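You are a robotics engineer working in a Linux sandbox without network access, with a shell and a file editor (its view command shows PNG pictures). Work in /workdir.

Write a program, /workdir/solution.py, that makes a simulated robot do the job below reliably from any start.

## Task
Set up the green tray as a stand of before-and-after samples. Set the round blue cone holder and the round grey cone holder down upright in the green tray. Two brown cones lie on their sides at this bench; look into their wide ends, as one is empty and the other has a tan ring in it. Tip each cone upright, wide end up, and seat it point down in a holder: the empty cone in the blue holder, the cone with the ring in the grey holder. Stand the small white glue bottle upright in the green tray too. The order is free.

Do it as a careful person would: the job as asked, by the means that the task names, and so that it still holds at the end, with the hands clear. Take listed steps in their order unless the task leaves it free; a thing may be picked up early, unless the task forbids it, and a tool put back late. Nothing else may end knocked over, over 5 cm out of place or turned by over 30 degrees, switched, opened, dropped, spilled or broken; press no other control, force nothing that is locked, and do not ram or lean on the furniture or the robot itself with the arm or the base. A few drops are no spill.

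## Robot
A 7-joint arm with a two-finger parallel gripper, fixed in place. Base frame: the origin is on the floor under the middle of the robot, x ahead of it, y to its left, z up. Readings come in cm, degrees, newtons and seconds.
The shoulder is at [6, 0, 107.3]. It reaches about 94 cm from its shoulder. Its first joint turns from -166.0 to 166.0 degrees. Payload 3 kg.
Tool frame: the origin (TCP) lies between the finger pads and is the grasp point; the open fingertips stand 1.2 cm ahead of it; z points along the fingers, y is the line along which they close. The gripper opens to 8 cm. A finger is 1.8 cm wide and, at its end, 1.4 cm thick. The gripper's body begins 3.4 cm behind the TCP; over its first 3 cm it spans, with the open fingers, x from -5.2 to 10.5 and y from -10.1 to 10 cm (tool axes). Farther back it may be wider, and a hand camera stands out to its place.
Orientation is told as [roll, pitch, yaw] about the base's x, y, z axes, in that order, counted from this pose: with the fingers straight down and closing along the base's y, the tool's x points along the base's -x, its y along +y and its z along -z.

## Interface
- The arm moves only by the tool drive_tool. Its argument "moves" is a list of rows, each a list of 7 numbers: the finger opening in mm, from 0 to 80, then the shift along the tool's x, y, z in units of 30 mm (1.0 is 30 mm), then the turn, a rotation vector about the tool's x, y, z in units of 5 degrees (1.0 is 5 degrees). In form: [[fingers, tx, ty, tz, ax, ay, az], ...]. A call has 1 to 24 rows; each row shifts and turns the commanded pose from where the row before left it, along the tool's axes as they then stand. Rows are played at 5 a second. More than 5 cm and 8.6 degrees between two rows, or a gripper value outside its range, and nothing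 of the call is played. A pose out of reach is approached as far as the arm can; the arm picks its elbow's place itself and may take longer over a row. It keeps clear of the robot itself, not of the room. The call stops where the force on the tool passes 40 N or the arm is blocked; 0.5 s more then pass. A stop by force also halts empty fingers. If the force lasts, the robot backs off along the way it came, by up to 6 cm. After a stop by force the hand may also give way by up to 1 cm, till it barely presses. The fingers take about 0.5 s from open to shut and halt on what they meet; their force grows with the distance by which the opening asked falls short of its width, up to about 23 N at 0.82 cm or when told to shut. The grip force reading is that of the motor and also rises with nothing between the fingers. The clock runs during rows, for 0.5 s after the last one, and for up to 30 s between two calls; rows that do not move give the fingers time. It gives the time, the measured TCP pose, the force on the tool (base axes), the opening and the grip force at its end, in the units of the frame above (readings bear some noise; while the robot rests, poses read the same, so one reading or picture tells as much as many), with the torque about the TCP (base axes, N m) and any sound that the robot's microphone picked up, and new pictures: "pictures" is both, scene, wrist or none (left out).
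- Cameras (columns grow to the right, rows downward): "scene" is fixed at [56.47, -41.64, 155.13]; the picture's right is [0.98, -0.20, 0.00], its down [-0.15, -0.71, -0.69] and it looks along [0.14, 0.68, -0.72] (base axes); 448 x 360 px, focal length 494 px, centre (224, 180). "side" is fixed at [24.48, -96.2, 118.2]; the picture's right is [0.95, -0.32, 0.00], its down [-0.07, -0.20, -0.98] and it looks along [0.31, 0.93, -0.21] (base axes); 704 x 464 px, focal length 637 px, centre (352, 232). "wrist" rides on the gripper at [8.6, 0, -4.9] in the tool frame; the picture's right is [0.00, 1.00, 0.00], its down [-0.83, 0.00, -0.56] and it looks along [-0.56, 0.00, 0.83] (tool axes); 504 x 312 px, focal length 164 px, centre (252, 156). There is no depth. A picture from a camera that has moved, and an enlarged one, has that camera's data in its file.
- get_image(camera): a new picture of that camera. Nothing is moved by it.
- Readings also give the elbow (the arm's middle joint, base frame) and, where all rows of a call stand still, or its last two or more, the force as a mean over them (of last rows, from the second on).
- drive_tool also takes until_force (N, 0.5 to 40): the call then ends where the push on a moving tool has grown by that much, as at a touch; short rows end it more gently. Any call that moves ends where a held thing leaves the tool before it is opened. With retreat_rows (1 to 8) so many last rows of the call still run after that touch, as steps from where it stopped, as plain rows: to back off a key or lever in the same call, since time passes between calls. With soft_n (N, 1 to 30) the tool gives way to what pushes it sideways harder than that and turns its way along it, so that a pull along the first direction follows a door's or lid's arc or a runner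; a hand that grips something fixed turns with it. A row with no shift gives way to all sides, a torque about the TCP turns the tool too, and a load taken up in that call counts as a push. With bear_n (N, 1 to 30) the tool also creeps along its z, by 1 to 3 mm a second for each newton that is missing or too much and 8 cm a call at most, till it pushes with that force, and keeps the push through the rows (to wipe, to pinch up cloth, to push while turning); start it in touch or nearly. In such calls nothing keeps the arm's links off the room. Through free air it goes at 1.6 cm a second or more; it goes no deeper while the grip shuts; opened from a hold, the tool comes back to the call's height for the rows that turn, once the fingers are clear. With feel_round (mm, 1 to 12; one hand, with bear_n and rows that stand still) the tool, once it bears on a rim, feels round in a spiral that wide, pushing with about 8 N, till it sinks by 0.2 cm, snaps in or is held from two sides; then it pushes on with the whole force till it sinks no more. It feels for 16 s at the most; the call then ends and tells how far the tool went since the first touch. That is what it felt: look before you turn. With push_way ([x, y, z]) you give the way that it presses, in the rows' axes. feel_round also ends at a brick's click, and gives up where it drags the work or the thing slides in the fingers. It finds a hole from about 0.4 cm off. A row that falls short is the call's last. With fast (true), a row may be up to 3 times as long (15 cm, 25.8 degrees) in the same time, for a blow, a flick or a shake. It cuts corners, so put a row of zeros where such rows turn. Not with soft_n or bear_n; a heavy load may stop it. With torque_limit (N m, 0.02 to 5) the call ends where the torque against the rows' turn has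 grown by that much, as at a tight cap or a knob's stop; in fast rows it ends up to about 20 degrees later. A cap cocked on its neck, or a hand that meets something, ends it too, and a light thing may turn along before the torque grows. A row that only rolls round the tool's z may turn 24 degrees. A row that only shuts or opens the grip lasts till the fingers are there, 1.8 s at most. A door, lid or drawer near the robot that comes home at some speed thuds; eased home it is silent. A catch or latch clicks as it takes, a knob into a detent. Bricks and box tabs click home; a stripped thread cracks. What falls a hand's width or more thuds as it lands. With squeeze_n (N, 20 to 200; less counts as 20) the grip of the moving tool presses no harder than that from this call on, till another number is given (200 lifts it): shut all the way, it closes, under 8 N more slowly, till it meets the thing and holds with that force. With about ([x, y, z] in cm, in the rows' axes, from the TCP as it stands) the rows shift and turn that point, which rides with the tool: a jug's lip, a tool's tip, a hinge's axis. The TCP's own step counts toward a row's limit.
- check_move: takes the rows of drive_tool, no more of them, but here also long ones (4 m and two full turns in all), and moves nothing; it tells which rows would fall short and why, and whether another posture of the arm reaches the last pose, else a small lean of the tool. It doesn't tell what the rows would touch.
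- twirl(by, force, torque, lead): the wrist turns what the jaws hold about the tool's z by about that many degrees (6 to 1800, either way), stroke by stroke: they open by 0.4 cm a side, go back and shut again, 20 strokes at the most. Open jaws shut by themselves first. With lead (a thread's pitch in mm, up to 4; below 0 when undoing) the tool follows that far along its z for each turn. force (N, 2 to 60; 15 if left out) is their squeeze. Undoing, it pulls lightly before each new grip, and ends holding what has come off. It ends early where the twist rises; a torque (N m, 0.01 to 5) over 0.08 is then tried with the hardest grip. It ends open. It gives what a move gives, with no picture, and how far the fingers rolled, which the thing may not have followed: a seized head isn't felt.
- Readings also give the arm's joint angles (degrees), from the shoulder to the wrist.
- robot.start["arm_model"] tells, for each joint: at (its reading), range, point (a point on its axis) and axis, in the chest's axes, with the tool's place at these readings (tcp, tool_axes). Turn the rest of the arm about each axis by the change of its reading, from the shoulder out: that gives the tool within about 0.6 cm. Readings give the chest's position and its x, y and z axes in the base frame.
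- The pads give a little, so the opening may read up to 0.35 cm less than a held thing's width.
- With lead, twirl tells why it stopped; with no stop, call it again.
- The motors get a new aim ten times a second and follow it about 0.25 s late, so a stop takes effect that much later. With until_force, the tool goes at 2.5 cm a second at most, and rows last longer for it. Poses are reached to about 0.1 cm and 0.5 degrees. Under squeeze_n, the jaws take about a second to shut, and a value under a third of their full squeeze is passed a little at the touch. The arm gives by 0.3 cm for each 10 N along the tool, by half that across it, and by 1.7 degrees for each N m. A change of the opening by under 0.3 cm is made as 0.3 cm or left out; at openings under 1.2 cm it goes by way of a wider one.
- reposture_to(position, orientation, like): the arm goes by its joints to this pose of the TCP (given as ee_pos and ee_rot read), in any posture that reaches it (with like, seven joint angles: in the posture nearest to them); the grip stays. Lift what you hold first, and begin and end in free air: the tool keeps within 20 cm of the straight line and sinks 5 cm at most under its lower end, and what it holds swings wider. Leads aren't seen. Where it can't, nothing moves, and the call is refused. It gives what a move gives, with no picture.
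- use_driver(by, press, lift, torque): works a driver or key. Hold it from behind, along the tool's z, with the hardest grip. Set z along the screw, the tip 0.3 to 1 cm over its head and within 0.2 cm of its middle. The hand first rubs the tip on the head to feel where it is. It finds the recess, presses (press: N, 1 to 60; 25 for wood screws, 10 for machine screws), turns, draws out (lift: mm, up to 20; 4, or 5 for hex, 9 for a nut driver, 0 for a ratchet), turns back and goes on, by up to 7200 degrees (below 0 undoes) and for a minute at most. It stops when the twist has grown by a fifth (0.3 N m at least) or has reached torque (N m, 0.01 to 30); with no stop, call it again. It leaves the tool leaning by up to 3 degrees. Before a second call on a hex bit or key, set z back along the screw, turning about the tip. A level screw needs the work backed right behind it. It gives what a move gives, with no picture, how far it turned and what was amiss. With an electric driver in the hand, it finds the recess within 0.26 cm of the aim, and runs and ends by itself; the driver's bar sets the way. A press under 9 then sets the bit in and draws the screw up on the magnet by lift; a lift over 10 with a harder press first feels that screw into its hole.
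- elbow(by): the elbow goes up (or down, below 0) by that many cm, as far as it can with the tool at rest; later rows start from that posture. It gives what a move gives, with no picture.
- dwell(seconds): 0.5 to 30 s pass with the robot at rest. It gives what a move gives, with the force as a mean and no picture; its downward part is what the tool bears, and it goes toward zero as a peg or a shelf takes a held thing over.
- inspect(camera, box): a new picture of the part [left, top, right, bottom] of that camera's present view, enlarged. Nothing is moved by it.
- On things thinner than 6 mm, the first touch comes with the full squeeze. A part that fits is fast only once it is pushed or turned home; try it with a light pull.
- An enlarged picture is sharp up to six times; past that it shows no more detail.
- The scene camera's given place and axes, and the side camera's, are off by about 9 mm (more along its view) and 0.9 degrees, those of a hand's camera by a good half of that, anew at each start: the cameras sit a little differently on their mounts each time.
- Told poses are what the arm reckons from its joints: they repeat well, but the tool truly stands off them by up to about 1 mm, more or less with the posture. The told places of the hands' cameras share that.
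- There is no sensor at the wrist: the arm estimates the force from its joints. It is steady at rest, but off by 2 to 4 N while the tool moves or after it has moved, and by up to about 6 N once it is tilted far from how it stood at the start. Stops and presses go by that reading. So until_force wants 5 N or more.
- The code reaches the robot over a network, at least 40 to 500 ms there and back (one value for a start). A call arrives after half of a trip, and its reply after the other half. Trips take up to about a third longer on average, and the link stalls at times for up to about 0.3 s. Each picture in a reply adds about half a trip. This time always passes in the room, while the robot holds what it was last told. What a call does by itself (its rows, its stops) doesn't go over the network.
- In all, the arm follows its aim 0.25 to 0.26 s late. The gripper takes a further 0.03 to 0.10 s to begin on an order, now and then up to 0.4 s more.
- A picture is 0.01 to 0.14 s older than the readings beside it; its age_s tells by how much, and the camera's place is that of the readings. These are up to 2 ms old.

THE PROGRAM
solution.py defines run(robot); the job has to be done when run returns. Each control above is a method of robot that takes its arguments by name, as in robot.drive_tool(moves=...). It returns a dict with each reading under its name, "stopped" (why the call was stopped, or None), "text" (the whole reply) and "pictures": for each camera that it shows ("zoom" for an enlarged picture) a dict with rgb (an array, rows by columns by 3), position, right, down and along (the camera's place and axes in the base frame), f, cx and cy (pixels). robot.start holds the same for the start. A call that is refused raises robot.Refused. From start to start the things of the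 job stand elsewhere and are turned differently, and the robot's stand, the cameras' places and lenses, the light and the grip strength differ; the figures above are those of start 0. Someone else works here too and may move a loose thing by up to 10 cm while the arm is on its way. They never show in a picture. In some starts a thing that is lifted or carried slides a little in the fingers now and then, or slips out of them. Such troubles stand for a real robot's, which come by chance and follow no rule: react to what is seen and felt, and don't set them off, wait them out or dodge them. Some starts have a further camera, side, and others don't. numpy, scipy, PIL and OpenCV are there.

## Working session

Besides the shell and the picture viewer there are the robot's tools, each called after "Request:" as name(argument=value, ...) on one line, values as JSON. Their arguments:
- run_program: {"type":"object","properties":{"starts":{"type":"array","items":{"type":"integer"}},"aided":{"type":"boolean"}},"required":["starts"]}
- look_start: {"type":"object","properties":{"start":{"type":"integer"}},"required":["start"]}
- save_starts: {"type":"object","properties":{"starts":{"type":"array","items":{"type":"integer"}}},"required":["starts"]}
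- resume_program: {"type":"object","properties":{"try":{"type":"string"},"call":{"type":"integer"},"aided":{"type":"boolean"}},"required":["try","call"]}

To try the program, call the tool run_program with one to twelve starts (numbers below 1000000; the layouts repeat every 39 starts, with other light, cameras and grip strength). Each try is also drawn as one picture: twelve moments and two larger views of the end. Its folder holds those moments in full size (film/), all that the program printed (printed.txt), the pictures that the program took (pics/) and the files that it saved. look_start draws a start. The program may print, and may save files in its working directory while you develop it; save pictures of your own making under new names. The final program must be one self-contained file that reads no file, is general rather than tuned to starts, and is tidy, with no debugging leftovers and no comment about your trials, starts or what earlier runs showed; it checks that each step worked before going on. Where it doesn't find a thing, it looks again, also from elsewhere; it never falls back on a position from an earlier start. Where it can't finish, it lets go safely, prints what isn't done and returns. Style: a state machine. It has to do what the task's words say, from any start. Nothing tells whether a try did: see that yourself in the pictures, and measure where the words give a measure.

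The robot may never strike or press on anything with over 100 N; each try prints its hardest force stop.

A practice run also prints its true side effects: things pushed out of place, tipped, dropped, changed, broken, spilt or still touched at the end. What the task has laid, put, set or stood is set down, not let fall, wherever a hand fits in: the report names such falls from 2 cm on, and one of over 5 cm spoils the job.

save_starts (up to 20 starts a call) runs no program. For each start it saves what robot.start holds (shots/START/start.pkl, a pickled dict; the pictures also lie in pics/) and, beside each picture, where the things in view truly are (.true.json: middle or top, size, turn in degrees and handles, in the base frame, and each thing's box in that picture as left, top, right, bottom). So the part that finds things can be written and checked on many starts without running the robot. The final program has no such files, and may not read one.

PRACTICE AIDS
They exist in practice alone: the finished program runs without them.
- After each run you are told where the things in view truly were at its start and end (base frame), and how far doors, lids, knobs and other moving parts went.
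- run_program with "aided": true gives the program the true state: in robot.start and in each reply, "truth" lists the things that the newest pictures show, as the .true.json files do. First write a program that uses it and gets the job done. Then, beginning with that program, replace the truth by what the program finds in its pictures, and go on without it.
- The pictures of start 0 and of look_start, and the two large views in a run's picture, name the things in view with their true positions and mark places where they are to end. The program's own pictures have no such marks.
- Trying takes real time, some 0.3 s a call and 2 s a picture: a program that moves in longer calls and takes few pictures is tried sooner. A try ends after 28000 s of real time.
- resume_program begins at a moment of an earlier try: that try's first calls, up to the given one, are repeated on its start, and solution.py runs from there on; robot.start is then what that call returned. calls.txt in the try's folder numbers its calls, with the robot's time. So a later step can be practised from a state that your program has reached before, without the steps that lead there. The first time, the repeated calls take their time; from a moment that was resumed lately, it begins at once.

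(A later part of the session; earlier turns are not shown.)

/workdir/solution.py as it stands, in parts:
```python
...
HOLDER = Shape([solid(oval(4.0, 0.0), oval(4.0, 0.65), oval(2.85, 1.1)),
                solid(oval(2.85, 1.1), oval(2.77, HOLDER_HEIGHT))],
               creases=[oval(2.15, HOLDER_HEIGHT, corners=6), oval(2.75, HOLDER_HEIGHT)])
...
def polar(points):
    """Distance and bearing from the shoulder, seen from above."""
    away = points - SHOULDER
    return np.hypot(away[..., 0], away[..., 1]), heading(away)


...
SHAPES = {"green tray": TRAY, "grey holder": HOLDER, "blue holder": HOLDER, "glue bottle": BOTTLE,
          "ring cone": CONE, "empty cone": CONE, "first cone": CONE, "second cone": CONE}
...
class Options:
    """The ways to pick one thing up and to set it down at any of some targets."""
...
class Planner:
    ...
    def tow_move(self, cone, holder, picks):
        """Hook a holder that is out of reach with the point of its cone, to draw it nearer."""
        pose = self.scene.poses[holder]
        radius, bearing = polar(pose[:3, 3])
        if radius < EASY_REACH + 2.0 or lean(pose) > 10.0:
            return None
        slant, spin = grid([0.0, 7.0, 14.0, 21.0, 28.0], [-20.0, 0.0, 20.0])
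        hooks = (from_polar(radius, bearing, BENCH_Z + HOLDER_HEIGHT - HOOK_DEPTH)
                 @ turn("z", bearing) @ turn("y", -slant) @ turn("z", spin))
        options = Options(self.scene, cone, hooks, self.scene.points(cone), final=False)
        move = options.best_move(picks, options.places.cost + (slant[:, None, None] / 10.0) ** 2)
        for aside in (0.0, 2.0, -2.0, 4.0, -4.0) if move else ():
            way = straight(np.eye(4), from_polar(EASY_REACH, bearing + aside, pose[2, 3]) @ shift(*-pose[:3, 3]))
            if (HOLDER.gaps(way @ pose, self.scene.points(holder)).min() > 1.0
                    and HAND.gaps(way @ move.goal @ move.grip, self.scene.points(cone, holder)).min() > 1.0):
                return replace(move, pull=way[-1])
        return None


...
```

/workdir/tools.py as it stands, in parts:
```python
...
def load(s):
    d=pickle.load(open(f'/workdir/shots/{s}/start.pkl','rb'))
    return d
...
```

```bash
cd /workdir && cat src/h_job.py
```

```text
# ---------------------------------------------------------------- the state machine

State = Enum("State", "SURVEY IDENTIFY PLAN APPROACH GRASP CARRY TOW PLACE SEARCH REVIEW LEAVE DONE")
LOOKING_HEIGHT = BENCH_Z + 32.0
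LAST_LOOK = 5.0                         # how far before a grip the hand stops to look again
UNTOLD_CONES = ("first cone", "second cone")
MOST_STEPS, MOST_TRIES = 150, 8


def station(radius, bearing, spin=0.0, back=0.0):
    """A tool pose high over the bench. With no spin the camera looks away from the robot."""
    return from_polar(radius, bearing, LOOKING_HEIGHT) @ turn("z", bearing + spin) @ shift(x=-back) @ FINGERS_DOWN


class Job:
    """Each state is a method that does one step and returns the next state."""

    def __init__(self, robot):
        self.robot, self.arm, self.scene = robot, Arm(robot), Scene()
        self.eyes = Eyes(robot, self.arm, self.scene)
        self.move = None                # the move under way
        self.holding = False
        self.adjustments = 0            # made to the move under way
        self.lost = {}                  # things to look for, and where they were last
        self.tries = Counter()
        self.reviewed = False
        self.stations, self.surveyed = [], []

    def run(self):
        state = State.SURVEY
        for _ in range(MOST_STEPS):
            try:
                state = getattr(self, state.name.lower())()
            except self.robot.Refused as refusal:
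                print(f"The robot refused a call: {refusal}")
                state = State.CARRY if self.holding else State.PLAN if self.scene.poses else State.LEAVE
            if state is State.LEAVE:
                break
        self.leave()

    # ---- looking

    def go(self, goal):
        """Travel with an empty hand. A twisted arm is first set right in the free air over the tray."""
        arm, points = self.arm, self.scene.points()
        if not arm.is_twisted() and arm.travel(goal, points):
            return True
        if not arm.is_twisted() or "green tray" not in self.scene.poses:
            return False
        over_tray = self.tray_stations([0.0])[0]
        arm.travel(over_tray, points)
        arm.untwist(over_tray)
        return arm.travel(goal, points)

    def look_from(self, poses, enlarged=False):
        """Pictures from each of the poses that the arm can get to."""
        views = []
        for pose in poses:
            if self.go(pose):
                views += self.eyes.look(enlarged)
        return views

    def look_at(self, point, direction):
        for pose in viewpoints(point, direction, self.eyes.mount, self.scene.points())[:4]:
            views = self.look_from([pose])
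            if views:
                return views
        return []

    def tray_stations(self, spins):
        return [station(*polar(self.scene.middle("green tray")), spin, 3.5) for spin in spins]

    def find_tray(self):
        """Place the tray roughly, then look at it from three sides. Returns those pictures."""
        start = self.robot.start["pictures"]
        sweep_round = (self.look_from([station(52.0, bearing)]) for bearing in (0, 45, 90, -45, -90))
        for views in itertools.chain([[View(start["scene"])]], sweep_round):
            looks, tray = [], rough_tray(views) if views else None
            for spin in (90.0, 0.0, -90.0):
                if tray is not None:
                    self.scene.poses["green tray"] = tray
                    looks += self.look_from(self.tray_stations([spin]))
                    tray = rough_tray(looks) if looks else None
            if tray is not None:
                self.scene.poses["green tray"] = tray
                return looks
        self.scene.poses.pop("green tray", None)
        return []

    def survey(self):
        """Find the tray, the camera's true place on the hand, the loose things and the furniture."""
        scene, eyes = self.scene, self.eyes
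        views = self.find_tray()
        if not views:
            return State.LEAVE
        eyes.calibrate(views, (2.0, 1.2, 0.6, 0.3))
        bearing = polar(scene.middle("green tray"))[1]

        beside = {side: from_polar(*grid(np.arange(60.0, 90.0, 2.0), bearing + side * np.arange(15.0, 32.0)),
                                   BENCH_Z)[:, :3, 3] for side in (-1, 1)}
        side = max(beside, key=lambda side: mean_likeness(views, WHITE, beside[side])[0].mean())
        eyes.balance(views, beside[side])
        self.stations = [station(62.0, bearing + side * offset) for offset in (19.0, 38.0, 55.0, -19.0, -38.0)]
        views += self.look_from(self.stations[:2], enlarged=True)
        missing = ["blue holder", *UNTOLD_CONES, "grey holder", "glue bottle"]
        for _ in range(2):
            missing = [name for name in missing if not eyes.find(name, views, WHOLE_BENCH, doubt=0.12)]
            eyes.calibrate(views, (0.5, 0.3, 0.2))
        scene.furniture = find_furniture(views, scene.things())
        for name in missing:
            self.look_for(name, eyes.hunches[name][:3])
        scene.bench = np.vstack([apply(pose, shape.corners[shape.corners[:, 2] == 0])[:, :2]
                                 for shape, pose in scene.things()])
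        self.surveyed = views
        return State.IDENTIFY

    def identify(self):
        """Look into the cones' wide ends to tell the one with the ring from the empty one."""
        scene, evidence, moved = self.scene, {}, False
        for name in [name for name in UNTOLD_CONES if name in scene.poses]:
            for aside in (0.0, 40.0, -40.0):
                pose = scene.poses[name]
                mouth = apply(pose, CONE_LENGTH * UP[None])[0]
                views = self.look_at(mouth, turn("z", aside)[:3, :3] @ pose[:3, 2] + 0.5 * UP)
                sight = self.eyes.track(name, views, closely=True) if views else Sight.HIDDEN
                self.surveyed += views
                moved |= sight in (Sight.MOVED, Sight.GONE)
                if sight is Sight.GONE and not self.look_for(name, [scene.middle(name)]):
                    break
                lightness = self.eyes.ring_evidence(name, views) if sight in (Sight.SAME, Sight.MOVED) else None
                if lightness is not None:
                    evidence[name] = lightness
                    break
        if not moved:
            self.eyes.calibrate(self.surveyed, (0.3, 0.2))
        darker_first = sorted(UNTOLD_CONES, key=lambda name: evidence.get(name, 0.0))
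        for name, kind in zip(darker_first, ("empty cone", "ring cone")):
            if evidence and name in scene.poses:
                scene.poses[kind] = scene.poses.pop(name)
        return State.PLAN

    def look_for(self, name, points):
        """Look round each of some points from several sides, and then over the whole bench."""
        scene, eyes = self.scene, self.eyes
        if name == "green tray":
            views = self.look_from(self.tray_stations((0.0, -90.0)))
            tray = rough_tray(views) if views else None
            if tray is not None:
                scene.poses[name] = refine(TRAY, tray, views, scene.things(name), spans=(2.0, 1.0, 0.3)).pose
            return tray is not None
        scene.poses.pop(name, None)
        for point in points:
            (radius, bearing), views = polar(point), []
            for spins in ((0.0, -80.0), (80.0, 160.0)):
                views += self.look_from(shift(z=-7.0) @ station(min(radius, 74.0), bearing, spin, 6.0) for spin in spins)
                if views and eyes.find(name, views, tiles_round(point, 20.0), toppled=True):
                    return True
        views = self.look_from(self.tray_stations([0.0]))
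        for stations in (self.stations[:2], self.stations[2:]):
            views += self.look_from(stations, enlarged=True)
            if views and eyes.find(name, views, WHOLE_BENCH, doubt=0.05, toppled=True):
                return True
        return False

    def check_scene(self, views, *closely):
        """Compare the pictures with the scene. Notes what is lost, and tells whether anything changed."""
        changed = False
        for name in sorted(self.scene.poses, key=lambda name: (name not in closely, name not in SEATS)):
            if not (self.holding and name == self.move.name or self.scene.is_covered(name)):
                sight = self.eyes.track(name, views, name in closely)
                changed |= sight in (Sight.MOVED, Sight.GONE)
                if sight is Sight.GONE:
                    self.lost[name] = self.scene.middle(name)
        return changed

    def search(self):
        name = next(iter(self.lost))
        if not self.look_for(name, [self.lost.pop(name)]):
            print(f"The {name} is not to be found.")
        return State.PLAN

    # ---- moving things

    def plan(self):
        if self.lost:
            return State.SEARCH
        self.move = Planner(self.scene, [name for name in JOBS if self.tries[name] >= MOST_TRIES]).next_move()
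        if self.move is None:
            return State.LEAVE if self.reviewed else State.REVIEW
        self.tries[self.move.name] += 1
        self.reviewed, self.adjustments = False, 0
        return State.APPROACH

    def approach(self):
        """Hover in front of the thing and make sure of its place."""
        pick = self.move.origin @ self.move.grip
        if not self.go(pick @ shift(z=-HOVER)):
            self.scene.failures.append(pick)
            return State.PLAN
        return State.GRASP if self.aim() else State.PLAN

    def aim(self):
        """Look at the thing that is to be gripped and correct the move. Tells whether it still holds."""
        move = self.move
        if self.check_scene(self.eyes.look(), move.name):
            return False
        pose, grip = self.scene.poses[move.name], move.grip
        if SHAPES[move.name] is not CONE and lean(pose) < 10:
            grip = inverse(pose) @ shift(*(pose - move.origin)[:3, 3]) @ move.origin @ move.grip
        self.move = replace(move, origin=pose, grip=grip, goal=move.goal @ move.grip @ inverse(grip))
        return True

    def grasp(self):
        """Come in along the fingers, look once more, and grip."""
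        arm = self.arm
        pick = self.move.origin @ self.move.grip
        blocked = arm.move_to(pick @ shift(z=-LAST_LOOK), 2.0)
        if not blocked and not self.aim():
            arm.move_to(pick @ shift(z=-HOVER), 2.0)
            return State.PLAN
        pick = self.move.origin @ self.move.grip
        blocked = blocked or arm.move_to(pick @ shift(z=-LAST_LOOK + 0.5)) or arm.move_to(pick, until_force=14.0)
        if not blocked and arm.is_at(pick, 0.35, 3.0):
            arm.set_fingers(0.0)
            self.holding = self.has_hold()
            if self.holding:
                arm.move_to(shift(z=LIFT) @ pick, 0.5)
                return State.CARRY
        self.scene.failures.append(pick)
        return self.let_go()

    def has_hold(self):
        least, most = GRIP_WIDTHS[SHAPES[self.move.name]]
        return least < self.arm.opening < most

    def carry(self):
        """Check the thing in the fingers and the place for it, and bring it over that place."""
        arm, scene, name = self.arm, self.scene, self.move.name
        if not self.has_hold():
            return self.dropped()
        views = self.eyes.look()
        self.move = replace(self.move, grip=self.eyes.grip_now(name, self.move.grip, views))
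        scene.poses[name] = arm.pose @ inverse(self.move.grip)
        near_goal = arm.is_at(self.move.over_goal, 5.0, 40.0)
        self.check_scene(views, *([SEATS[name]] if near_goal and name in SEATS and SEATS[name] in scene.poses else []))
        self.adjustments += 1
        if self.adjustments > 8:
            return State.PLACE
        needs_target = self.move.final or self.move.pull is not None
        if needs_target and (SEATS.get(name) in self.lost or "green tray" in self.lost):
            self.move = self.move.back()
        for move in set_downs(scene, self.move)[:6]:
            self.move = move
            if arm.is_at(move.over_goal, 1.2, 6.0):
                arm.move_to(move.over_goal, 0.5)
                return State.PLACE if move.pull is None else State.TOW
            before = arm.pose
            if arm.travel(move.over_goal, scene.points(name), SHAPES[name], inverse(move.grip)):
                return State.CARRY
            if not self.has_hold():
                return self.dropped()
            scene.failures.append(move.goal @ move.grip)
            if not arm.is_at(before):
                return State.CARRY
        return State.PLACE

    def tow(self):
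        """Dip the cone's point into its holder, draw that nearer, and take the cone back."""
        arm, move, holder = self.arm, self.move, SEATS[self.move.name]
        hooked = move.goal @ move.grip
        if not arm.move_to(hooked, 1.0, until_force=8.0):
            arm.move_to(move.pull @ hooked, 0.5, until_force=14.0)
        self.scene.poses[holder] = shift(*(arm.pose - hooked)[:2, 3]) @ self.scene.poses[holder]
        self.lost[holder] = self.scene.middle(holder)
        arm.move_to(shift(z=HOOK_DEPTH + 3.0) @ arm.pose, 0.5)
        self.move, self.adjustments = move.back(), 0
        return State.CARRY

    def place(self):
        """Lower the thing till it bears on what is under it, and let go."""
        arm, shape = self.arm, SHAPES[self.move.name]
        held = inverse(self.move.grip)
        rest_z = self.move.goal[2, 3]
        if not arm.is_at(self.move.over_goal, 1.5, 8.0):
            rest_z = (arm.pose @ held)[2, 3] - shape.lowest(arm.pose @ held) + BENCH_Z
        for force in (6.0, 9.0):
            height = (arm.pose @ held)[2, 3] - rest_z
            arm.move_to(shift(z=-height - 2.2) @ arm.pose, 1.0, until_force=force)
            if not self.has_hold():
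                return self.dropped()
            if (arm.pose @ held)[2, 3] - rest_z < 0.4:
                break
        pose, goal, name = arm.pose @ held, self.move.goal, self.move.name
        if difference(pose, self.move.origin)[0] < 2.0:
            self.scene.failures.append(arm.pose)
        seated = name in SEATS and self.move.final and difference(pose, goal)[0] < 2.0
        self.scene.fallen.discard(name)
        self.scene.poses[name] = goal if seated else self.scene.at_rest(name, pose)
        return self.let_go()

    def let_go(self):
        """Open the fingers, back off and see where the thing is."""
        self.arm.set_fingers(FULL_OPENING)
        self.holding = False
        self.arm.move_to(self.arm.pose @ shift(z=-HOVER), 2.0)
        self.check_scene(self.eyes.look(), self.move.name)
        return State.PLAN

    def dropped(self):
        """The thing has left the fingers: rise clear of it and look for it."""
        arm, name = self.arm, self.move.name
        print(f"The {name} slipped out of the fingers.")
        self.lost[name] = arm.pose[:3, 3]
        self.scene.fallen.add(name)
        self.holding = False
        arm.move_to(shift(z=max(BENCH_Z + 18.0 - arm.pose[2, 3], 2.0)) @ arm.pose)
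        arm.set_fingers(FULL_OPENING)
        self.scene.poses.pop(name)
        return State.PLAN

    # ---- ending

    def review(self):
        """Look over the tray from two sides to see that all stands as it should."""
        self.reviewed = True
        self.scene.fallen.clear()
        views = self.look_from(self.tray_stations((0.0, -90.0)))
        if views:
            self.check_scene(views, *self.scene.poses)
        return State.PLAN

    def leave(self):
        if self.holding:
            self.place()
        if self.arm.pose[2, 3] < BENCH_Z + 20.0:
            self.arm.move_to(shift(z=BENCH_Z + 22.0 - self.arm.pose[2, 3]) @ self.arm.pose)
        undone = [name for name in JOBS if "green tray" not in self.scene.poses or not self.scene.is_done(name)]
        print("Not in place: " + ", ".join(undone) if undone else "The stand of samples is set up.")


def run(robot):
    Job(robot).run()
```

```bash
cd /workdir && cat mk.sh mkr.sh exp/devlog.py v/p6.py v/show.sh v/ev.sh; ls runs | tail -5
```

```text
cd /workdir
if [ "$1" = final ]; then cat src/[a-z]_*.py > solution.py; else cat src/[a-z]_*.py exp/devlog.py > solution.py; fi
python -m pyflakes solution.py 2>/dev/null | grep -v "redefinition of unused 'run'"; python -c "import ast;ast.parse(open('solution.py').read())"
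cd /workdir
(cat src/[a-z]_*.py; echo; echo "RESUME=('$1',$2,'$3')"; cat exp/resume.py $4 exp/devlog.py) > solution.py


# ======== development wrapper (not part of the final program)
def run(robot):
    import pickle, time, traceback
    np.set_printoptions(suppress=True,precision=2,linewidth=200)
    out=open('dev.txt','w'); LOG=[]; last={}
    def P(*a): print(*a,file=out,flush=True)
    def tp(T):
        o={}
        for t in T or []:
            n=t['name']
            if n=='green packing tray':
                c=t.get('top',t.get('centre')); o['green tray']=np.array([c[0],c[1],77.5]),t
            if n in('blue cone holder','grey cone holder'):
                c=np.array(t.get('top',t.get('centre'))); hs=[h for h in T if h['name']=='cone holder']
                h=min(hs,key=lambda h:np.linalg.norm(h['centre']-c)) if hs else None
                if h and np.linalg.norm(h['centre']-c)<3: o[n[:4]+' holder']=np.array(h['centre']),h
            if n=='glue bottle': o[n]=np.array(t['centre']),t
            if n in('brown cone','finished cone') and t['centre'][2]>70: o['empty cone' if n[0]=='b' else 'ring cone']=np.array(t['centre']),t
        return o
    class R:
        Refused=robot.Refused; start=robot.start
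        def __getattr__(s,k):
            def f(**kw):
                o=getattr(robot,k)(**kw)
                if k in('get_image','inspect'):
                    last['truth']=tp(o.get('truth')); LOG.append(dict(pic=list(o['pictures'].values())[0],truth=o.get('truth'),state=last.get('state'),opening=job.arm.opening,error=job.eyes.error,poses=dict(job.scene.poses),move=job.move and dict(vars(job.move))))
                elif k=='check_move':
                    if 'every row' not in o['text']: P('      check:',o['text'].split('truth')[0][:260].replace('\n',' '))
                else:
                    last['o']=o
                    if o['stopped'] and 'as was asked' not in o['stopped']: P('      STOP',o['stopped'][:200],o['ft_force'])
                    elif o['stopped']: P('      touch z=%.2f'%o['ee_pos'][2],o['ft_force'])
                return o
            return f
    def desc(T):
        r,a=polar(T[:3,3]); z=T[:3,2]
        return 'r%.1f a%.0f z%.1f tilt%.0f to%.0f'%(r,a,T[2,3],np.degrees(np.arccos(min(1,-z[2]))),wrap(heading(z)-a))
    def off(name):
        t=last.get('truth',{}).get(name)
        if t is None or name not in job.scene.poses: return ''
        p=job.scene.poses[name]; sh=SHAPES[name]; c=apply(p,np.array([[0,0,sh.middle[2]]]))[0]
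        per={TRAY:180,HOLDER:60,BOTTLE:180,CONE:60}[sh]
        return '%s err %s yaw %.0f tilt %.0f/%s'%(name[:5],c-t[0],(heading(p[:3,0])-t[1].get('yaw',0)+per/2)%per-per/2,lean(p),t[1].get('tilt'))
    job=Job(R())
    def wrapstate(n):
        g=getattr(job,n)
        def f():
            last['state']=n; t=time.process_time(); s=g(); o=last.get('o',robot.start); m=job.move
            x=''
            if n=='plan' and m: x='%s final=%d | %s | %s'%(m.name,m.final,desc(m.origin@m.grip),desc(m.goal@m.grip))
            if n in('approach','carry','place') and m: x=off(m.name)+' op %.2f q %s'%(job.arm.opening,np.round(o['joint angles']).astype(int))
            if n=='tow': x='%s op %.2f'%(desc(job.arm.pose),job.arm.opening)
            if n=='grasp': x='op %.2f'%job.arm.opening
            if n in('survey','identify','review','search'): x='%s %s\n      '%(job.eyes.error,len(job.scene.furniture))+'\n      '.join('%s %s %s'%(k,job.scene.middle(k),off(k)) for k in job.scene.poses)
            P('%-8s -> %-8s t=%.0f cpu=%.1f pic=%d %s'%(n,s and s.name,o['time_s'],time.process_time()-t,len(LOG),x)); return s
        setattr(job,n,f)
    for n in 'survey identify plan approach grasp carry tow place search review leave'.split(): wrapstate(n)
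    def spy(obj,n,fmt):
        g=getattr(obj,n)
        def f(*a,**k):
            r=g(*a,**k); x=fmt(r,*a,**k)
            if x: P('     ',x)
            return r
        setattr(obj,n,f)
    spy(job.eyes,'track',lambda r,name,v,closely=False: r.name not in('SAME','HIDDEN') or (closely and r.name!='SAME') and 1 and '' if False else ('track %s %s %s'%(name,r.name,off(name)) if r.name in('MOVED','GONE') or (closely and r.name=='HIDDEN') else ''))
    spy(job.eyes,'find',lambda r,name,*a,**k: '' if r and last['state']=='survey' else 'find %s %s %s'%(name,r,off(name) if r else ''))
    spy(job.eyes,'grip_now',lambda r,name,g,v: '' if r is g else 'slid %.2f %.1f'%difference(inverse(r),inverse(g)))
    spy(job.eyes,'ring_evidence',lambda r,name,v: 'ring %s %s'%(name,r))
    spy(job.arm,'untwist',lambda r,g: 'UNTWIST %s'%np.round(job.arm.joints))
    spy(job.arm,'travel',lambda r,g,*a: '' if r else 'travel FAILED %s from %s'%(desc(g),desc(job.arm.pose)))
    try: job.run()
    except Exception: P(traceback.format_exc()); raise
    finally: pickle.dump(dict(start=robot.start,log=LOG,furniture=job.scene.furniture),open('data.pkl','wb'))
from p1 import *
from f8 import survey_views
r=sys.argv[1]; V,P,_,_=survey_views(r); F=find_furniture(V,[(SHAPES[a],p) for a,p in P.items()])
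for rad in (91.5,92,92.5,93,94,95,96,97,98,99,100):
    sc=scene_at(r,first_plan(r)); sc.furniture=F; p=sc.poses['blue holder']; a=polar(p[:3,3])[1]
    sc.poses['blue holder']=shift(*(from_polar(rad,a,75)-p)[:3,3])@p
    pl=Planner(sc); pk=pl.options['blue holder'].picks.cost.min(); m=pl.next_move()
    print(rad,'pick %.1f'%pk,m.name,m.pull is not None and ('slant %.0f'%lean(m.goal),desc(m.origin@m.grip),desc(m.goal@m.grip),m.pull[:2,3]))
# compact view of a dev log
grep -v -E "^(grasp    -> CARRY|approach -> GRASP|carry    -> CARRY|      touch|      find|      ring |      check)" $1 | sed -E 's/ q \[.*//; s/ cpu=[0-9.]+//; s/  +/ /g; s/ t=[0-9]+//; s/ op [0-9.]+$//' | cut -c1-${2:-130} | awk '/^(identify|review|search)/{i=1;print $1,$2,$3,$4;next} /^(plan|survey)/{i=0} !(i&&/^ (green|grey|blue|glue|ring|empty) [a-z]+ \[/)'
# notable events of a dev log
grep -E "STOP|FAILED|GONE|MOVED|UNTWIST|find .* (True|False)|grasp    -> PLAN|Traceback|Error|carry    -> PLAN" $1 | sed -E 's/ cpu=[0-9.]+//; s/  +/ /g' | cut -c1-${2:-140} | uniq -c | head -${3:-14}
022_start218
022_start219
022_start221
022_start224
022_start225
```

```bash
cd /workdir && cat > exp/forcetow.py <<'EOF'


# ======== development only: pretend that far holders are out of reach
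_init = Options.__init__
def _forced(self, scene, name, *a, **k):
    _init(self, scene, name, *a, **k)
    if SHAPES[name] is HOLDER and polar(scene.poses[name][:3, 3])[0] > 88.5:
        self.picks.cost = self.picks.cost + np.inf
Options.__init__ = _forced
EOF
cat src/[a-z]_*.py exp/forcetow.py exp/devlog.py > solution.py; python -c "import ast;ast.parse(open('solution.py').read())"
```

```text
(no output)
```

Request:
run_program(starts=[8,15,23,29], aided=true)

```text
start 8: the program ran to its end; ended at 311 s after 165 calls; force stops 0; side effects: none; picture: runs/023_start8/film.png
truly, at the start (base frame, cm): cone holder middle [96.2, 13.6, 77.6], turned -27.0 degrees; green packing tray top [55.9, 37.5, 75.4], turned -45.0 degrees; cone holder middle [62.9, 16.3, 77.6], turned -45.0 degrees; brown cone middle [70.6, 6.6, 76.8], turned 30.0 degrees; blue cone holder top [96.2, 13.6, 75.5], turned -27.0 degrees; finished cone middle [46.9, 36.1, 77.2], turned 130.0 degrees; grey cone holder top [62.9, 16.3, 75.5], turned -45.0 degrees; glue bottle middle [87.0, -0.8, 80.4], turned 148.0 degrees
truly, at the end (base frame, cm): cone holder middle [50.0, 31.8, 78.0], turned 154.0 degrees; green packing tray top [55.9, 37.5, 75.4], turned -45.0 degrees; cone holder middle [61.8, 43.3, 78.0], turned 37.0 degrees; brown cone middle [50.0, 31.8, 80.8], turned 94.0 degrees; blue cone holder top [50.0, 31.8, 75.9], turned 154.0 degrees; finished cone middle [61.8, 43.3, 80.8], turned 97.0 degrees; grey cone holder top [61.8, 43.3, 75.9], turned 37.0 degrees; glue bottle middle [59.8, 33.5, 80.8], turned -160.0 degrees; green packing tray middle [55.9, 37.5, 77.5], turned -45.0 degrees; black backpack middle [42.7, 62.8, 82.5], turned -45.0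 degrees; tied cable coil middle [67.5, 61.9, 75.8], turned -105.0 degrees; orange box middle [81.8, 67.7, 117.0], turned -39.0 degrees; marker pen middle [71.9, 75.4, 115.4], turned -49.0 degrees; blue label box middle [89.1, 61.5, 115.9], turned -39.0 degrees; marker pen middle [96.4, 50.4, 115.4], turned -42.0 degrees
The stand of samples is set up.

start 15: the program ran to its end; ended at 287 s after 162 calls; force stops 0; side effects: none; picture: runs/023_start15/film.png
truly, at the start (base frame, cm): cone holder middle [96.1, 12.8, 77.6], turned -104.0 degrees; green packing tray top [55.9, 37.5, 75.4], turned -45.0 degrees; cone holder middle [62.9, 16.3, 77.6], turned -45.0 degrees; brown cone middle [70.6, 6.6, 76.8], turned 30.0 degrees; blue cone holder top [96.1, 12.8, 75.5], turned -104.0 degrees; finished cone middle [46.9, 36.1, 77.2], turned 130.0 degrees; grey cone holder top [62.9, 16.3, 75.5], turned -45.0 degrees; glue bottle middle [84.8, -1.5, 80.4], turned 53.0 degrees; green packing tray middle [55.9, 37.5, 77.5], turned -45.0 degrees
truly, at the end (base frame, cm): cone holder middle [61.6, 43.3, 78.0], turned -83.0 degrees; green packing tray top [55.9, 37.5, 75.4], turned -45.0 degrees; cone holder middle [54.1, 27.8, 78.0], turned -91.0 degrees; brown cone middle [61.6, 43.3, 80.8], turned 37.0 degrees; blue cone holder top [61.6, 43.3, 75.9], turned -83.0 degrees; finished cone middle [54.1, 27.8, 80.8], turned -151.0 degrees; grey cone holder top [54.1, 27.8, 75.9], turned -91.0 degrees; glue bottle middle [51.7, 41.4, 80.8], turned -169.0 degrees; green packing tray middle [55.9, 37.5, 77.5], turned -45.0 degrees; black backpack middle [42.7, 62.8, 82.5], turned -45.0 degrees; tied cable coil middle [67.5, 61.9, 75.8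], turned -105.0 degrees; orange box middle [81.8, 67.7, 117.0], turned -39.0 degrees; marker pen middle [71.9, 75.4, 115.4], turned -49.0 degrees; blue label box middle [89.1, 61.5, 115.9], turned -39.0 degrees; marker pen middle [96.4, 50.4, 115.4], turned -42.0 degrees; drill feed lever middle [23.6, 73.5, 111.5], turned to -0.0 degrees (shut 0.0, open 75.0)
truly, parts that move: drill feed lever turns from 0 (shut) to 75 (open) degrees: -0 at the start, -0 to -0 on the way, -0 at the end
The stand of samples is set up.

start 23: the program ran to its end; ended at 316 s after 170 calls; force stops 0; side effects: none; picture: runs/023_start23/film.png
truly, at the start (base frame, cm): cone holder middle [92.7, 27.2, 77.6], turned -61.0 degrees; green packing tray top [55.9, 37.5, 75.4], turned -45.0 degrees; cone holder middle [78.1, 30.2, 77.6], turned -38.0 degrees; brown cone middle [70.6, 6.6, 76.8], turned 30.0 degrees; blue cone holder top [92.7, 27.2, 75.5], turned -61.0 degrees; finished cone middle [46.9, 36.1, 77.2], turned 130.0 degrees; grey cone holder top [78.1, 30.2, 75.5], turned -38.0 degrees; glue bottle middle [89.8, 7.1, 80.4], turned -112.0 degrees; green packing tray middle [55.9, 37.5, 77.5], turned -45.0 degrees; backpack strap middle [26.4, 42.3, 67.6]; black backpack middle [42.7, 62.8, 82.5], turned -45.0 degrees
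truly, at the end (base frame, cm): cone holder middle [50.0, 31.7, 78.0], turned 155.0 degrees; green packing tray top [55.9, 37.5, 75.4], turned -45.0 degrees; cone holder middle [57.6, 47.2, 78.0], turned -17.0 degrees; brown cone middle [50.0, 31.7, 80.8], turned 95.0 degrees; blue cone holder top [50.0, 31.7, 75.9], turned 155.0 degrees; finished cone middle [57.6, 47.2, 80.8], turned 163.0 degrees; grey cone holder top [57.6, 47.2, 75.9], turned -17.0 degrees; glue bottle middle [59.6, 33.4, 80.8], turned 44.0 degrees; green packing tray middle [55.9, 37.5, 77.5], turned -45.0 degrees; black backpack middle [42.7, 62.8, 82.5], turned -45.0 degrees; tied cable coil middle [67.5, 61.9, 75.8], turned -105.0 degrees; orange box middle [81.8, 67.7, 117.0], turned -39.0 degrees; marker pen middle [71.9, 75.4, 115.4], turned -49.0 degrees; blue label box middle [89.1, 61.5, 115.9], turned -39.0 degrees; marker pen middle [96.4, 50.4, 115.4], turned -42.0 degrees
The stand of samples is set up.

start 29: the program ran to its end; ended at 341 s after 170 calls; force stops 0; side effects: none; picture: runs/023_start29/film.png
truly, at the start (base frame, cm): cone holder middle [34.8, 86.0, 77.6], turned 43.0 degrees; green packing tray top [13.0, 71.0, 75.4], turned 0.0 degrees; cone holder middle [33.0, 61.0, 77.6], turned 0.0 degrees; brown cone middle [45.2, 59.6, 76.8], turned 75.0 degrees; blue cone holder top [34.8, 86.0, 75.5], turned 43.0 degrees; finished cone middle [7.6, 63.7, 77.2], turned 175.0 degrees; grey cone holder top [33.0, 61.0, 75.5], turned 0.0 degrees; glue bottle middle [48.8, 75.5, 80.4], turned -158.0 degrees
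truly, at the end (base frame, cm): cone holder middle [13.0, 62.6, 78.0], turned 21.0 degrees; green packing tray top [13.0, 71.0, 75.4], turned 0.0 degrees; cone holder middle [7.3, 79.1, 78.0], turned -92.0 degrees; brown cone middle [13.0, 62.6, 80.8], turned 141.0 degrees; blue cone holder top [13.0, 62.6, 75.9], turned 21.0 degrees; finished cone middle [7.3, 79.1, 80.8], turned -152.0 degrees; grey cone holder top [7.3, 79.1, 75.9], turned -92.0 degrees; glue bottle middle [18.2, 71.1, 80.8], turned -41.0 degrees; green packing tray middle [13.0, 71.0, 77.5], turned 0.0 degrees; black backpack middle [-14.2, 79.6, 82.5], turned 0.0 degrees; tied cable coil middle [4.0, 96.5, 75.8], turned -60.0 degrees; marker pen middle [-2.5, 109.2, 115.4], turned -4.0 degrees; orange box middle [10.0, 110.7, 117.0], turned 6.0 degrees; blue label box middle [19.5, 111.5, 115.9], turned 6.0 degrees; drill feed lever middle [-35.3, 73.7, 111.5], turned to -0.0 degrees (shut 0.0, open 75.0)
truly, parts that move: drill feed lever turns from 0 (shut) to 75 (open) degrees: -0 at the start, -0 to -0 on the way, -0 at the end
The stand of samples is set up.
```

```bash
cd /workdir && for s in 8 15 23 29; do echo == $s; bash v/show.sh runs/023_start$s/dev.txt 150 | grep -n -B3 -A14 "^tow" | head -50; done
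```

```text
== 8
8-identify -> PLAN pic=9
9-plan -> APPROACH pic=9 empty cone final=0 | r66.3 a2 z79.4 tilt34 to76 | r89.9 a8 z88.4 tilt48 to0
10-carry -> TOW pic=13 empty err [-0.07 -0.05 -0.05] yaw -1 tilt 0/1
11:tow -> CARRY pic=13 r84.7 a9 z93.2 tilt48 to0
12-carry -> PLACE pic=15 empty err [0.01 0.02 0.03] yaw -1 tilt 71/71
13-place -> PLAN pic=16 empty err [-0.07 -0.07 -0.04] yaw 0 tilt 71/71
14-plan -> SEARCH pic=16 empty cone final=0 | r66.3 a2 z79.4 tilt34 to76 | r66.3 a2 z79.4 tilt34 to76
15-search -> PLAN pic=18
16-plan -> APPROACH pic=18 grey holder final=1 | r59.2 a16 z78.7 tilt0 to119 | r70.5 a38 z79.1 tilt0 to180
17-carry -> PLACE pic=22 grey err [ 0.03 0.02 -0.04] yaw -0 tilt 0/0
18-place -> PLAN pic=23 grey err [-0.02 -0.03 0. ] yaw -0 tilt 0/0
19-plan -> APPROACH pic=23 ring cone final=1 | r58.9 a41 z79.8 tilt39 to148 | r69.3 a38 z85.9 tilt40 to-0
20-carry -> PLACE pic=27 ring err [ 0.05 -0.04 0.02] yaw -0 tilt 0/1
21-place -> PLAN pic=28 ring err [-0.13 -0.13 0. ] yaw -1 tilt 0/0
22-plan -> APPROACH pic=28 blue holder final=1 | r86.6 a9 z79.1 tilt34 to1 | r54.5 a36 z79.5 tilt34 to165
23-carry -> PLACE pic=32 blue err [ 0.07 -0.04 0.03] yaw -0 tilt 0/0
24-place -> PLAN pic=33 blue err [ 0.09 -0.01 0. ] yaw 0 tilt 0/0
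25-plan -> APPROACH pic=33 glue bottle final=1 | r80.8 a-1 z82.5 tilt26 to-2 | r63.2 a32 z82.9 tilt26 to15
== 15
8-identify -> PLAN pic=9
9-plan -> APPROACH pic=9 empty cone final=0 | r66.3 a2 z79.4 tilt34 to76 | r88.5 a8 z88.2 tilt55 to0
10-carry -> TOW pic=13 empty err [-0.12 -0. -0.15] yaw 0 tilt 7/7
11:tow -> CARRY pic=13 r83.2 a8 z93.0 tilt55 to1
12- track blue holder MOVED blue err [-0.09 -0.04 0. ] yaw -5 tilt 0/0
13-carry -> PLACE pic=15 empty err [-0.16 0.06 0.08] yaw 0 tilt 71/71
14-place -> PLAN pic=16 empty err [-0.11 0.01 -0.06] yaw -0 tilt 71/71
15-plan -> SEARCH pic=16 empty cone final=0 | r66.2 a2 z79.4 tilt34 to76 | r66.2 a2 z79.4 tilt34 to76
16-search -> PLAN pic=18
17-plan -> APPROACH pic=18 grey holder final=1 | r59.2 a16 z78.7 tilt0 to118 | r55.4 a30 z79.1 tilt0 to60
18-carry -> PLACE pic=22 grey err [-0.01 -0.02 -0.01] yaw 1 tilt 0/1
19-place -> PLAN pic=23 grey err [-0. 0.14 0. ] yaw -1 tilt 0/0
20-plan -> APPROACH pic=23 ring cone final=1 | r58.9 a41 z79.8 tilt34 to138 | r56.1 a29 z85.8 tilt48 to119
21-carry -> PLACE pic=27 ring err [-0.07 -0.04 0.04] yaw 0 tilt 0/1
22-place -> PLAN pic=28 ring err [ 0.07 0. -0.06] yaw -3 tilt 0/1
23-plan -> APPROACH pic=28 blue holder final=1 | r86.7 a8 z78.9 tilt24 to1 | r70.4 a38 z79.3 tilt24 to0
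24-carry -> PLACE pic=32 blue err [0.02 0.05 0. ] yaw 1 tilt 0/0
25-place -> PLAN pic=33 blue err [-0.12 0.03 0. ] yaw -10 tilt 0/0
== 23
8-identify -> PLAN pic=9
9-plan -> APPROACH pic=9 empty cone final=0 | r66.3 a2 z79.4 tilt39 to87 | r89.7 a17 z88.4 tilt40 to0
10-carry -> TOW pic=13 empty err [ 0.01 -0.06 -0.08] yaw -0 tilt 0/0
11:tow -> CARRY pic=13 r84.5 a17 z93.2 tilt40 to-0
12- track blue holder MOVED blue err [-0.01 0.02 0. ] yaw 1 tilt 0/0
13-carry -> PLACE pic=15 empty err [-0.16 0.04 0.01] yaw 0 tilt 71/71
14-place -> PLAN pic=16 empty err [-0.11 0.01 -0.06] yaw -0 tilt 71/71
15-plan -> SEARCH pic=16 empty cone final=0 | r66.3 a2 z79.4 tilt39 to87 | r66.3 a2 z79.4 tilt39 to87
16-search -> PLAN pic=18
17-plan -> APPROACH pic=18 grey holder final=1 | r78.2 a23 z78.7 tilt0 to119 | r70.5 a38 z79.1 tilt0 to180
18- track grey holder MOVED grey err [ 0.08 -0.02 0. ] yaw -1 tilt 0/0
19-grasp -> PLAN pic=20
20-plan -> APPROACH pic=20 grey holder final=1 | r74.1 a18 z78.7 tilt12 to49 | r70.0 a42 z79.1 tilt12 to45
21-carry -> PLACE pic=24 grey err [ 0.07 -0.03 0.03] yaw 0 tilt 0/1
22-place -> PLAN pic=25 grey err [0.02 0.02 0. ] yaw -2 tilt 0/0
23-plan -> APPROACH pic=25 ring cone final=1 | r58.9 a41 z79.8 tilt34 to138 | r69.3 a42 z85.8 tilt48 to60
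24-carry -> PLACE pic=29 ring err [ 0.07 -0.04 -0.05] yaw 0 tilt 0/0
25-place -> PLAN pic=30 ring err [ 0.11 -0.22 -0.06] yaw 2 tilt 0/0
== 29
8-identify -> PLAN pic=11
9-plan -> APPROACH pic=11 empty cone final=0 | r72.3 a53 z79.4 tilt34 to70 | r89.4 a71 z88.4 tilt48 to0
10-carry -> TOW pic=15 empty err [ 0.01 -0.01 -0.01] yaw -1 tilt 0/0
11:tow -> CARRY pic=15 r84.5 a71 z93.2 tilt48 to-0
12- track blue holder MOVED blue err [-0.08 0.1 0. ] yaw 1 tilt 0/0
13-carry -> PLACE pic=17 empty err [-0.11 0.04 0.04] yaw -0 tilt 71/71
14-place -> PLAN pic=18 empty err [-0.03 -0.13 -0.06] yaw 0 tilt 71/71
15-plan -> SEARCH pic=18 empty cone final=0 | r72.2 a53 z79.4 tilt34 to70 | r72.2 a53 z79.4 tilt34 to70
16-search -> PLAN pic=20
17-plan -> APPROACH pic=20 grey holder final=1 | r66.7 a66 z78.7 tilt12 to159 | r79.1 a89 z79.1 tilt12 to45
18- slid 0.10 0.0
19-carry -> PLACE pic=24 grey err [-0. 0.04 0.01] yaw 0 tilt 0/0
20-place -> PLAN pic=25 grey err [ 0.03 -0.02 0. ] yaw -1 tilt 0/0
21-plan -> APPROACH pic=25 ring cone final=1 | r67.9 a88 z79.8 tilt31 to124 | r78.4 a88 z85.8 tilt55 to58
22-carry -> PLACE pic=29 ring err [ 0.01 -0.04 -0.15] yaw -0 tilt 0/1
23-place -> PLAN pic=30 ring err [ 0.18 -0.15 -0.02] yaw -1 tilt 0/0
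24-plan -> APPROACH pic=30 blue holder final=1 | r86.5 a71 z78.9 tilt24 to20 | r63.0 a84 z79.3 tilt24 to0
25-carry -> PLACE pic=34 blue err [-0.05 0.02 -0.07] yaw -1 tilt 0/0
```

View /workdir/runs/023_start8/film.png

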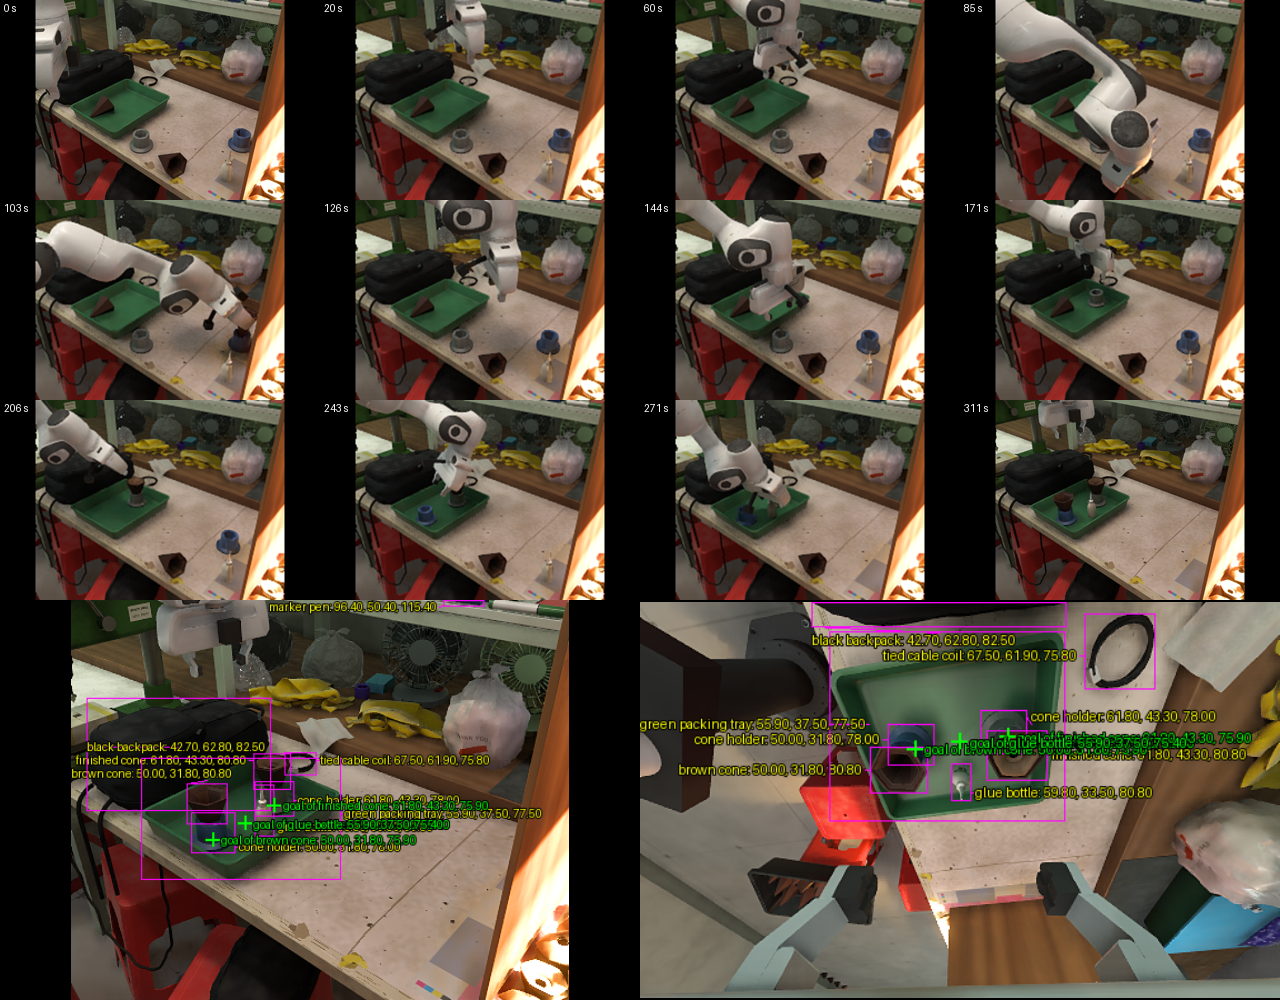

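```bash
cd /workdir && ls shots/31 shots/31/pics; ls runs | grep -E "start(31|70)$"; python - <<'EOF'
import json,glob
for f in glob.glob('shots/31/pics/*scene*.true.json'):
    d=json.load(open(f))
    for t in (d if isinstance(d,list) else d.get('things',d)): print(t)
EOF
```

```text
shots/31:
pics
start.pkl

shots/31/pics:
000_scene.json
000_scene.png
000_scene.true.json
000_side.json
000_side.png
000_side.true.json
000_wrist.json
000_wrist.png
000_wrist.true.json
009_start70
020_start31
{'name': 'cone holder', 'centre': [89.4, 35.2, 77.6], 'size': [8.4, 8.0, 5.2], 'yaw': 83.0, 'tilt': 0, 'foot_top_z': [75.0, 80.2], 'box': [88, 269, 126, 309]}
{'name': 'green packing tray', 'top': [55.8, 37.5, 75.4], 'size': [22.8, 27.8], 'yaw': -45.0}
{'name': 'cone holder', 'centre': [62.9, 16.3, 77.6], 'size': [8.4, 8.0, 5.2], 'yaw': -45.0, 'tilt': 0, 'foot_top_z': [75.0, 80.2], 'box': [192, 181, 223, 214]}
{'name': 'brown cone', 'centre': [70.6, 6.7, 76.8], 'size': [8.2, 7.1, 9.9], 'yaw': 30.0, 'tilt': 71, 'foot_top_z': [71.8, 81.7], 'box': [148, 152, 184, 189]}
{'name': 'blue cone holder', 'top': [89.4, 35.2, 75.5], 'size': [3.6, 3.6], 'yaw': 83.0}
{'name': 'finished cone', 'centre': [46.9, 36.2, 77.2], 'size': [8.2, 7.1, 9.9], 'yaw': 130.0, 'tilt': 71, 'foot_top_z': [72.2, 82.1], 'box': [270, 239, 304, 277]}
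{'name': 'grey cone holder', 'top': [62.9, 16.3, 75.5], 'size': [3.6, 3.6], 'yaw': -45.0}
{'name': 'glue bottle', 'centre': [99.4, 5.8, 80.4], 'size': [3.4, 2.3, 10.8], 'yaw': -50.0, 'tilt': 0, 'foot_top_z': [75.0, 85.8], 'box': [48, 169, 67, 200]}
{'name': 'green packing tray', 'centre': [55.8, 37.5, 77.5], 'size': [25.0, 30.0, 5.0], 'yaw': -45.0, 'tilt': 0, 'foot_top_z': [75.0, 80.0], 'box': [174, 189, 339, 348]}
{'name': 'backpack strap', 'centre': [26.4, 42.3, 67.6], 'corners': [[28.5, 46.5, 77.1], [28.5, 46.5, 77.1], [26.0, 41.6, 71.0], [26.0, 41.6, 71.0]], 'top_z': 77.2}
{'name': 'black backpack', 'centre': [42.7, 62.8, 82.5], 'size': [23.0, 45.3, 15.0], 'yaw': -45.0, 'tilt': 0, 'foot_top_z': [75.0, 90.0], 'box': [295, 242, 448, 360]}
```

```bash
cd /workdir && cat src/[a-z]_*.py exp/forcetow.py exp/devlog.py | sed 's/grid(\[0.0, 7.0, 14.0, 21.0, 28.0\]/grid([28.0]/' > solution.py; grep -n "slant, spin" solution.py
```

```text
1148:        slant, spin = grid([28.0], [-20.0, 0.0, 20.0])
```

Request:
run_program(starts=[36,38,47], aided=true)

```text
start 36: the program ran to its end; ended at 377 s after 169 calls; force stops 0; side effects: none; picture: runs/024_start36/film.png
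truly, at the start (base frame, cm): cone holder middle [34.5, 86.4, 77.6], turned -110.0 degrees; green packing tray top [13.0, 66.0, 75.4], turned 0.0 degrees; cone holder middle [33.0, 56.0, 77.6], turned 0.0 degrees; brown cone middle [45.2, 54.6, 76.8], turned 75.0 degrees; blue cone holder top [34.5, 86.4, 75.5], turned -110.0 degrees; finished cone middle [7.6, 58.7, 77.2], turned 175.0 degrees; grey cone holder top [33.0, 56.0, 75.5], turned 0.0 degrees; glue bottle middle [58.2, 68.5, 80.4], turned -16.0 degrees
truly, at the end (base frame, cm): cone holder middle [13.1, 57.6, 78.0], turned 82.0 degrees; green packing tray top [13.0, 66.0, 75.4], turned 0.0 degrees; cone holder middle [13.0, 74.0, 78.0], turned 85.0 degrees; brown cone middle [13.1, 57.6, 80.8], turned 142.0 degrees; blue cone holder top [13.1, 57.6, 75.9], turned 82.0 degrees; finished cone middle [13.0, 74.0, 80.8], turned 145.0 degrees; grey cone holder top [13.0, 74.0, 75.9], turned 85.0 degrees; glue bottle middle [18.8, 65.9, 80.8], turned 31.0 degrees; green packing tray middle [13.0, 66.0, 77.5], turned 0.0 degrees; black backpack middle [-14.2, 74.6, 82.5], turned 0.0 degrees; tied cable coil middle [4.0, 91.5, 75.8], turned -60.0 degrees; orange box middle [10.0, 105.7, 117.0], turned 6.0 degrees; marker pen middle [-2.5, 104.2, 115.4], turned -4.0 degrees; blue label box middle [19.5, 106.5, 115.9], turned 6.0 degrees; marker pen middle [32.5, 103.8, 115.4], turned 3.0 degrees
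truly, parts that move: drill feed lever turns from 0 (shut) to 75 (open) degrees: -0 at the start, -0 to -0 on the way, -0 at the end
The stand of samples is set up.

start 38: the program ran to its end; ended at 348 s after 193 calls; force stops 0; side effects: none; picture: runs/024_start38/film.png
truly, at the start (base frame, cm): cone holder middle [48.0, 80.6, 77.6], turned 73.0 degrees; green packing tray top [13.0, 66.0, 75.4], turned 0.0 degrees; cone holder middle [33.0, 56.0, 77.6], turned 0.0 degrees; brown cone middle [45.2, 54.6, 76.8], turned 75.0 degrees; blue cone holder top [48.0, 80.6, 75.5], turned 73.0 degrees; finished cone middle [7.6, 58.7, 77.2], turned 175.0 degrees; grey cone holder top [33.0, 56.0, 75.5], turned 0.0 degrees; glue bottle middle [61.7, 62.5, 80.4], turned 70.0 degrees; backpack strap middle [-11.2, 48.6, 67.6]; green packing tray middle [13.0, 66.0, 77.5], turned 0.0 degrees; black backpack middle [-14.2, 74.6, 82.5], turned 0.0 degrees; backpack strap middle [-19.7, 48.5, 64.6]
truly, at the end (base frame, cm): cone holder middle [12.7, 74.4, 78.0], turned 82.0 degrees; green packing tray top [13.0, 66.0, 75.4], turned 0.0 degrees; cone holder middle [18.5, 58.2, 78.0], turned 78.0 degrees; brown cone middle [12.7, 74.4, 80.8], turned 142.0 degrees; blue cone holder top [12.7, 74.4, 75.9], turned 82.0 degrees; finished cone middle [18.5, 58.2, 80.8], turned -102.0 degrees; grey cone holder top [18.5, 58.2, 75.9], turned 78.0 degrees; glue bottle middle [7.2, 65.7, 80.8], turned -128.0 degrees; green packing tray middle [13.0, 66.0, 77.5], turned 0.0 degrees; black backpack middle [-14.2, 74.6, 82.5], turned 0.0 degrees; tied cable coil middle [4.0, 91.5, 75.8], turned -60.0 degrees; orange box middle [10.0, 105.7, 117.0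], turned 6.0 degrees; marker pen middle [-2.5, 104.2, 115.4], turned -4.0 degrees; blue label box middle [19.5, 106.5, 115.9], turned 6.0 degrees
The blue holder slipped out of the fingers.
The stand of samples is set up.

start 47: the program ran to its end; ended at 318 s after 165 calls; force stops 0; side effects: none; picture: runs/024_start47/film.png
truly, at the start (base frame, cm): cone holder middle [96.2, 13.6, 77.6], turned -27.0 degrees; green packing tray top [55.8, 37.5, 75.4], turned -45.0 degrees; cone holder middle [62.9, 16.3, 77.6], turned -45.0 degrees; brown cone middle [70.6, 6.7, 76.8], turned 30.0 degrees; blue cone holder top [96.2, 13.6, 75.5], turned -27.0 degrees; finished cone middle [46.9, 36.2, 77.2], turned 130.0 degrees; grey cone holder top [62.9, 16.3, 75.5], turned -45.0 degrees; glue bottle middle [87.0, -0.8, 80.4], turned 148.0 degrees; green packing tray middle [55.8, 37.5, 77.5], turned -45.0 degrees; backpack strap middle [26.4, 42.3, 67.6]; black backpack middle [42.7, 62.8, 82.5], turned -45.0 degrees; backpack strap middle [20.3, 48.2, 64.6]
truly, at the end (base frame, cm): cone holder middle [91.7, 12.7, 77.6], turned -33.0 degrees; green packing tray top [55.9, 37.5, 75.4], turned -45.0 degrees; cone holder middle [54.0, 27.8, 78.0], turned -91.0 degrees; brown cone middle [79.8, -5.1, 76.8], turned 91.0 degrees; blue cone holder top [91.7, 12.7, 75.5], turned -33.0 degrees; finished cone middle [54.0, 27.8, 80.8], turned -150.0 degrees; grey cone holder top [54.0, 27.8, 75.9], turned -91.0 degrees; glue bottle middle [55.8, 37.4, 80.8], turned 26.0 degrees; green packing tray middle [55.9, 37.5, 77.5], turned -45.0 degrees; black backpack middle [42.7, 62.8, 82.5], turned -45.0 degrees; tied cable coil middle [67.5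, 61.9, 75.8], turned -105.0 degrees; orange box middle [81.8, 67.7, 117.0], turned -39.0 degrees; marker pen middle [71.9, 75.5, 115.4], turned -49.0 degrees; blue label box middle [89.1, 61.6, 115.9], turned -39.0 degrees; marker pen middle [96.4, 50.5, 115.4], turned -42.0 degrees
truly, parts that move: drill feed lever turns from 0 (shut) to 75 (open) degrees: -0 at the start, -0 to -0 on the way, -0 at the end; drill quill slides from 0 (shut) to 46 (open) mm: -0 at the start, -0 to -0 on the way, -0 at the end; drill switch turns from -12 (shut) to 12 (open) degrees: -12 at the start, -12 to -12 on the way, -12 at the end; drill chuck turns from 0 (shut) to 360 (open) degrees: 0 at the start, 0 to 0 on the way, 0 at the end
The blue holder is not to be found.
Not in place: blue holder, empty cone
```

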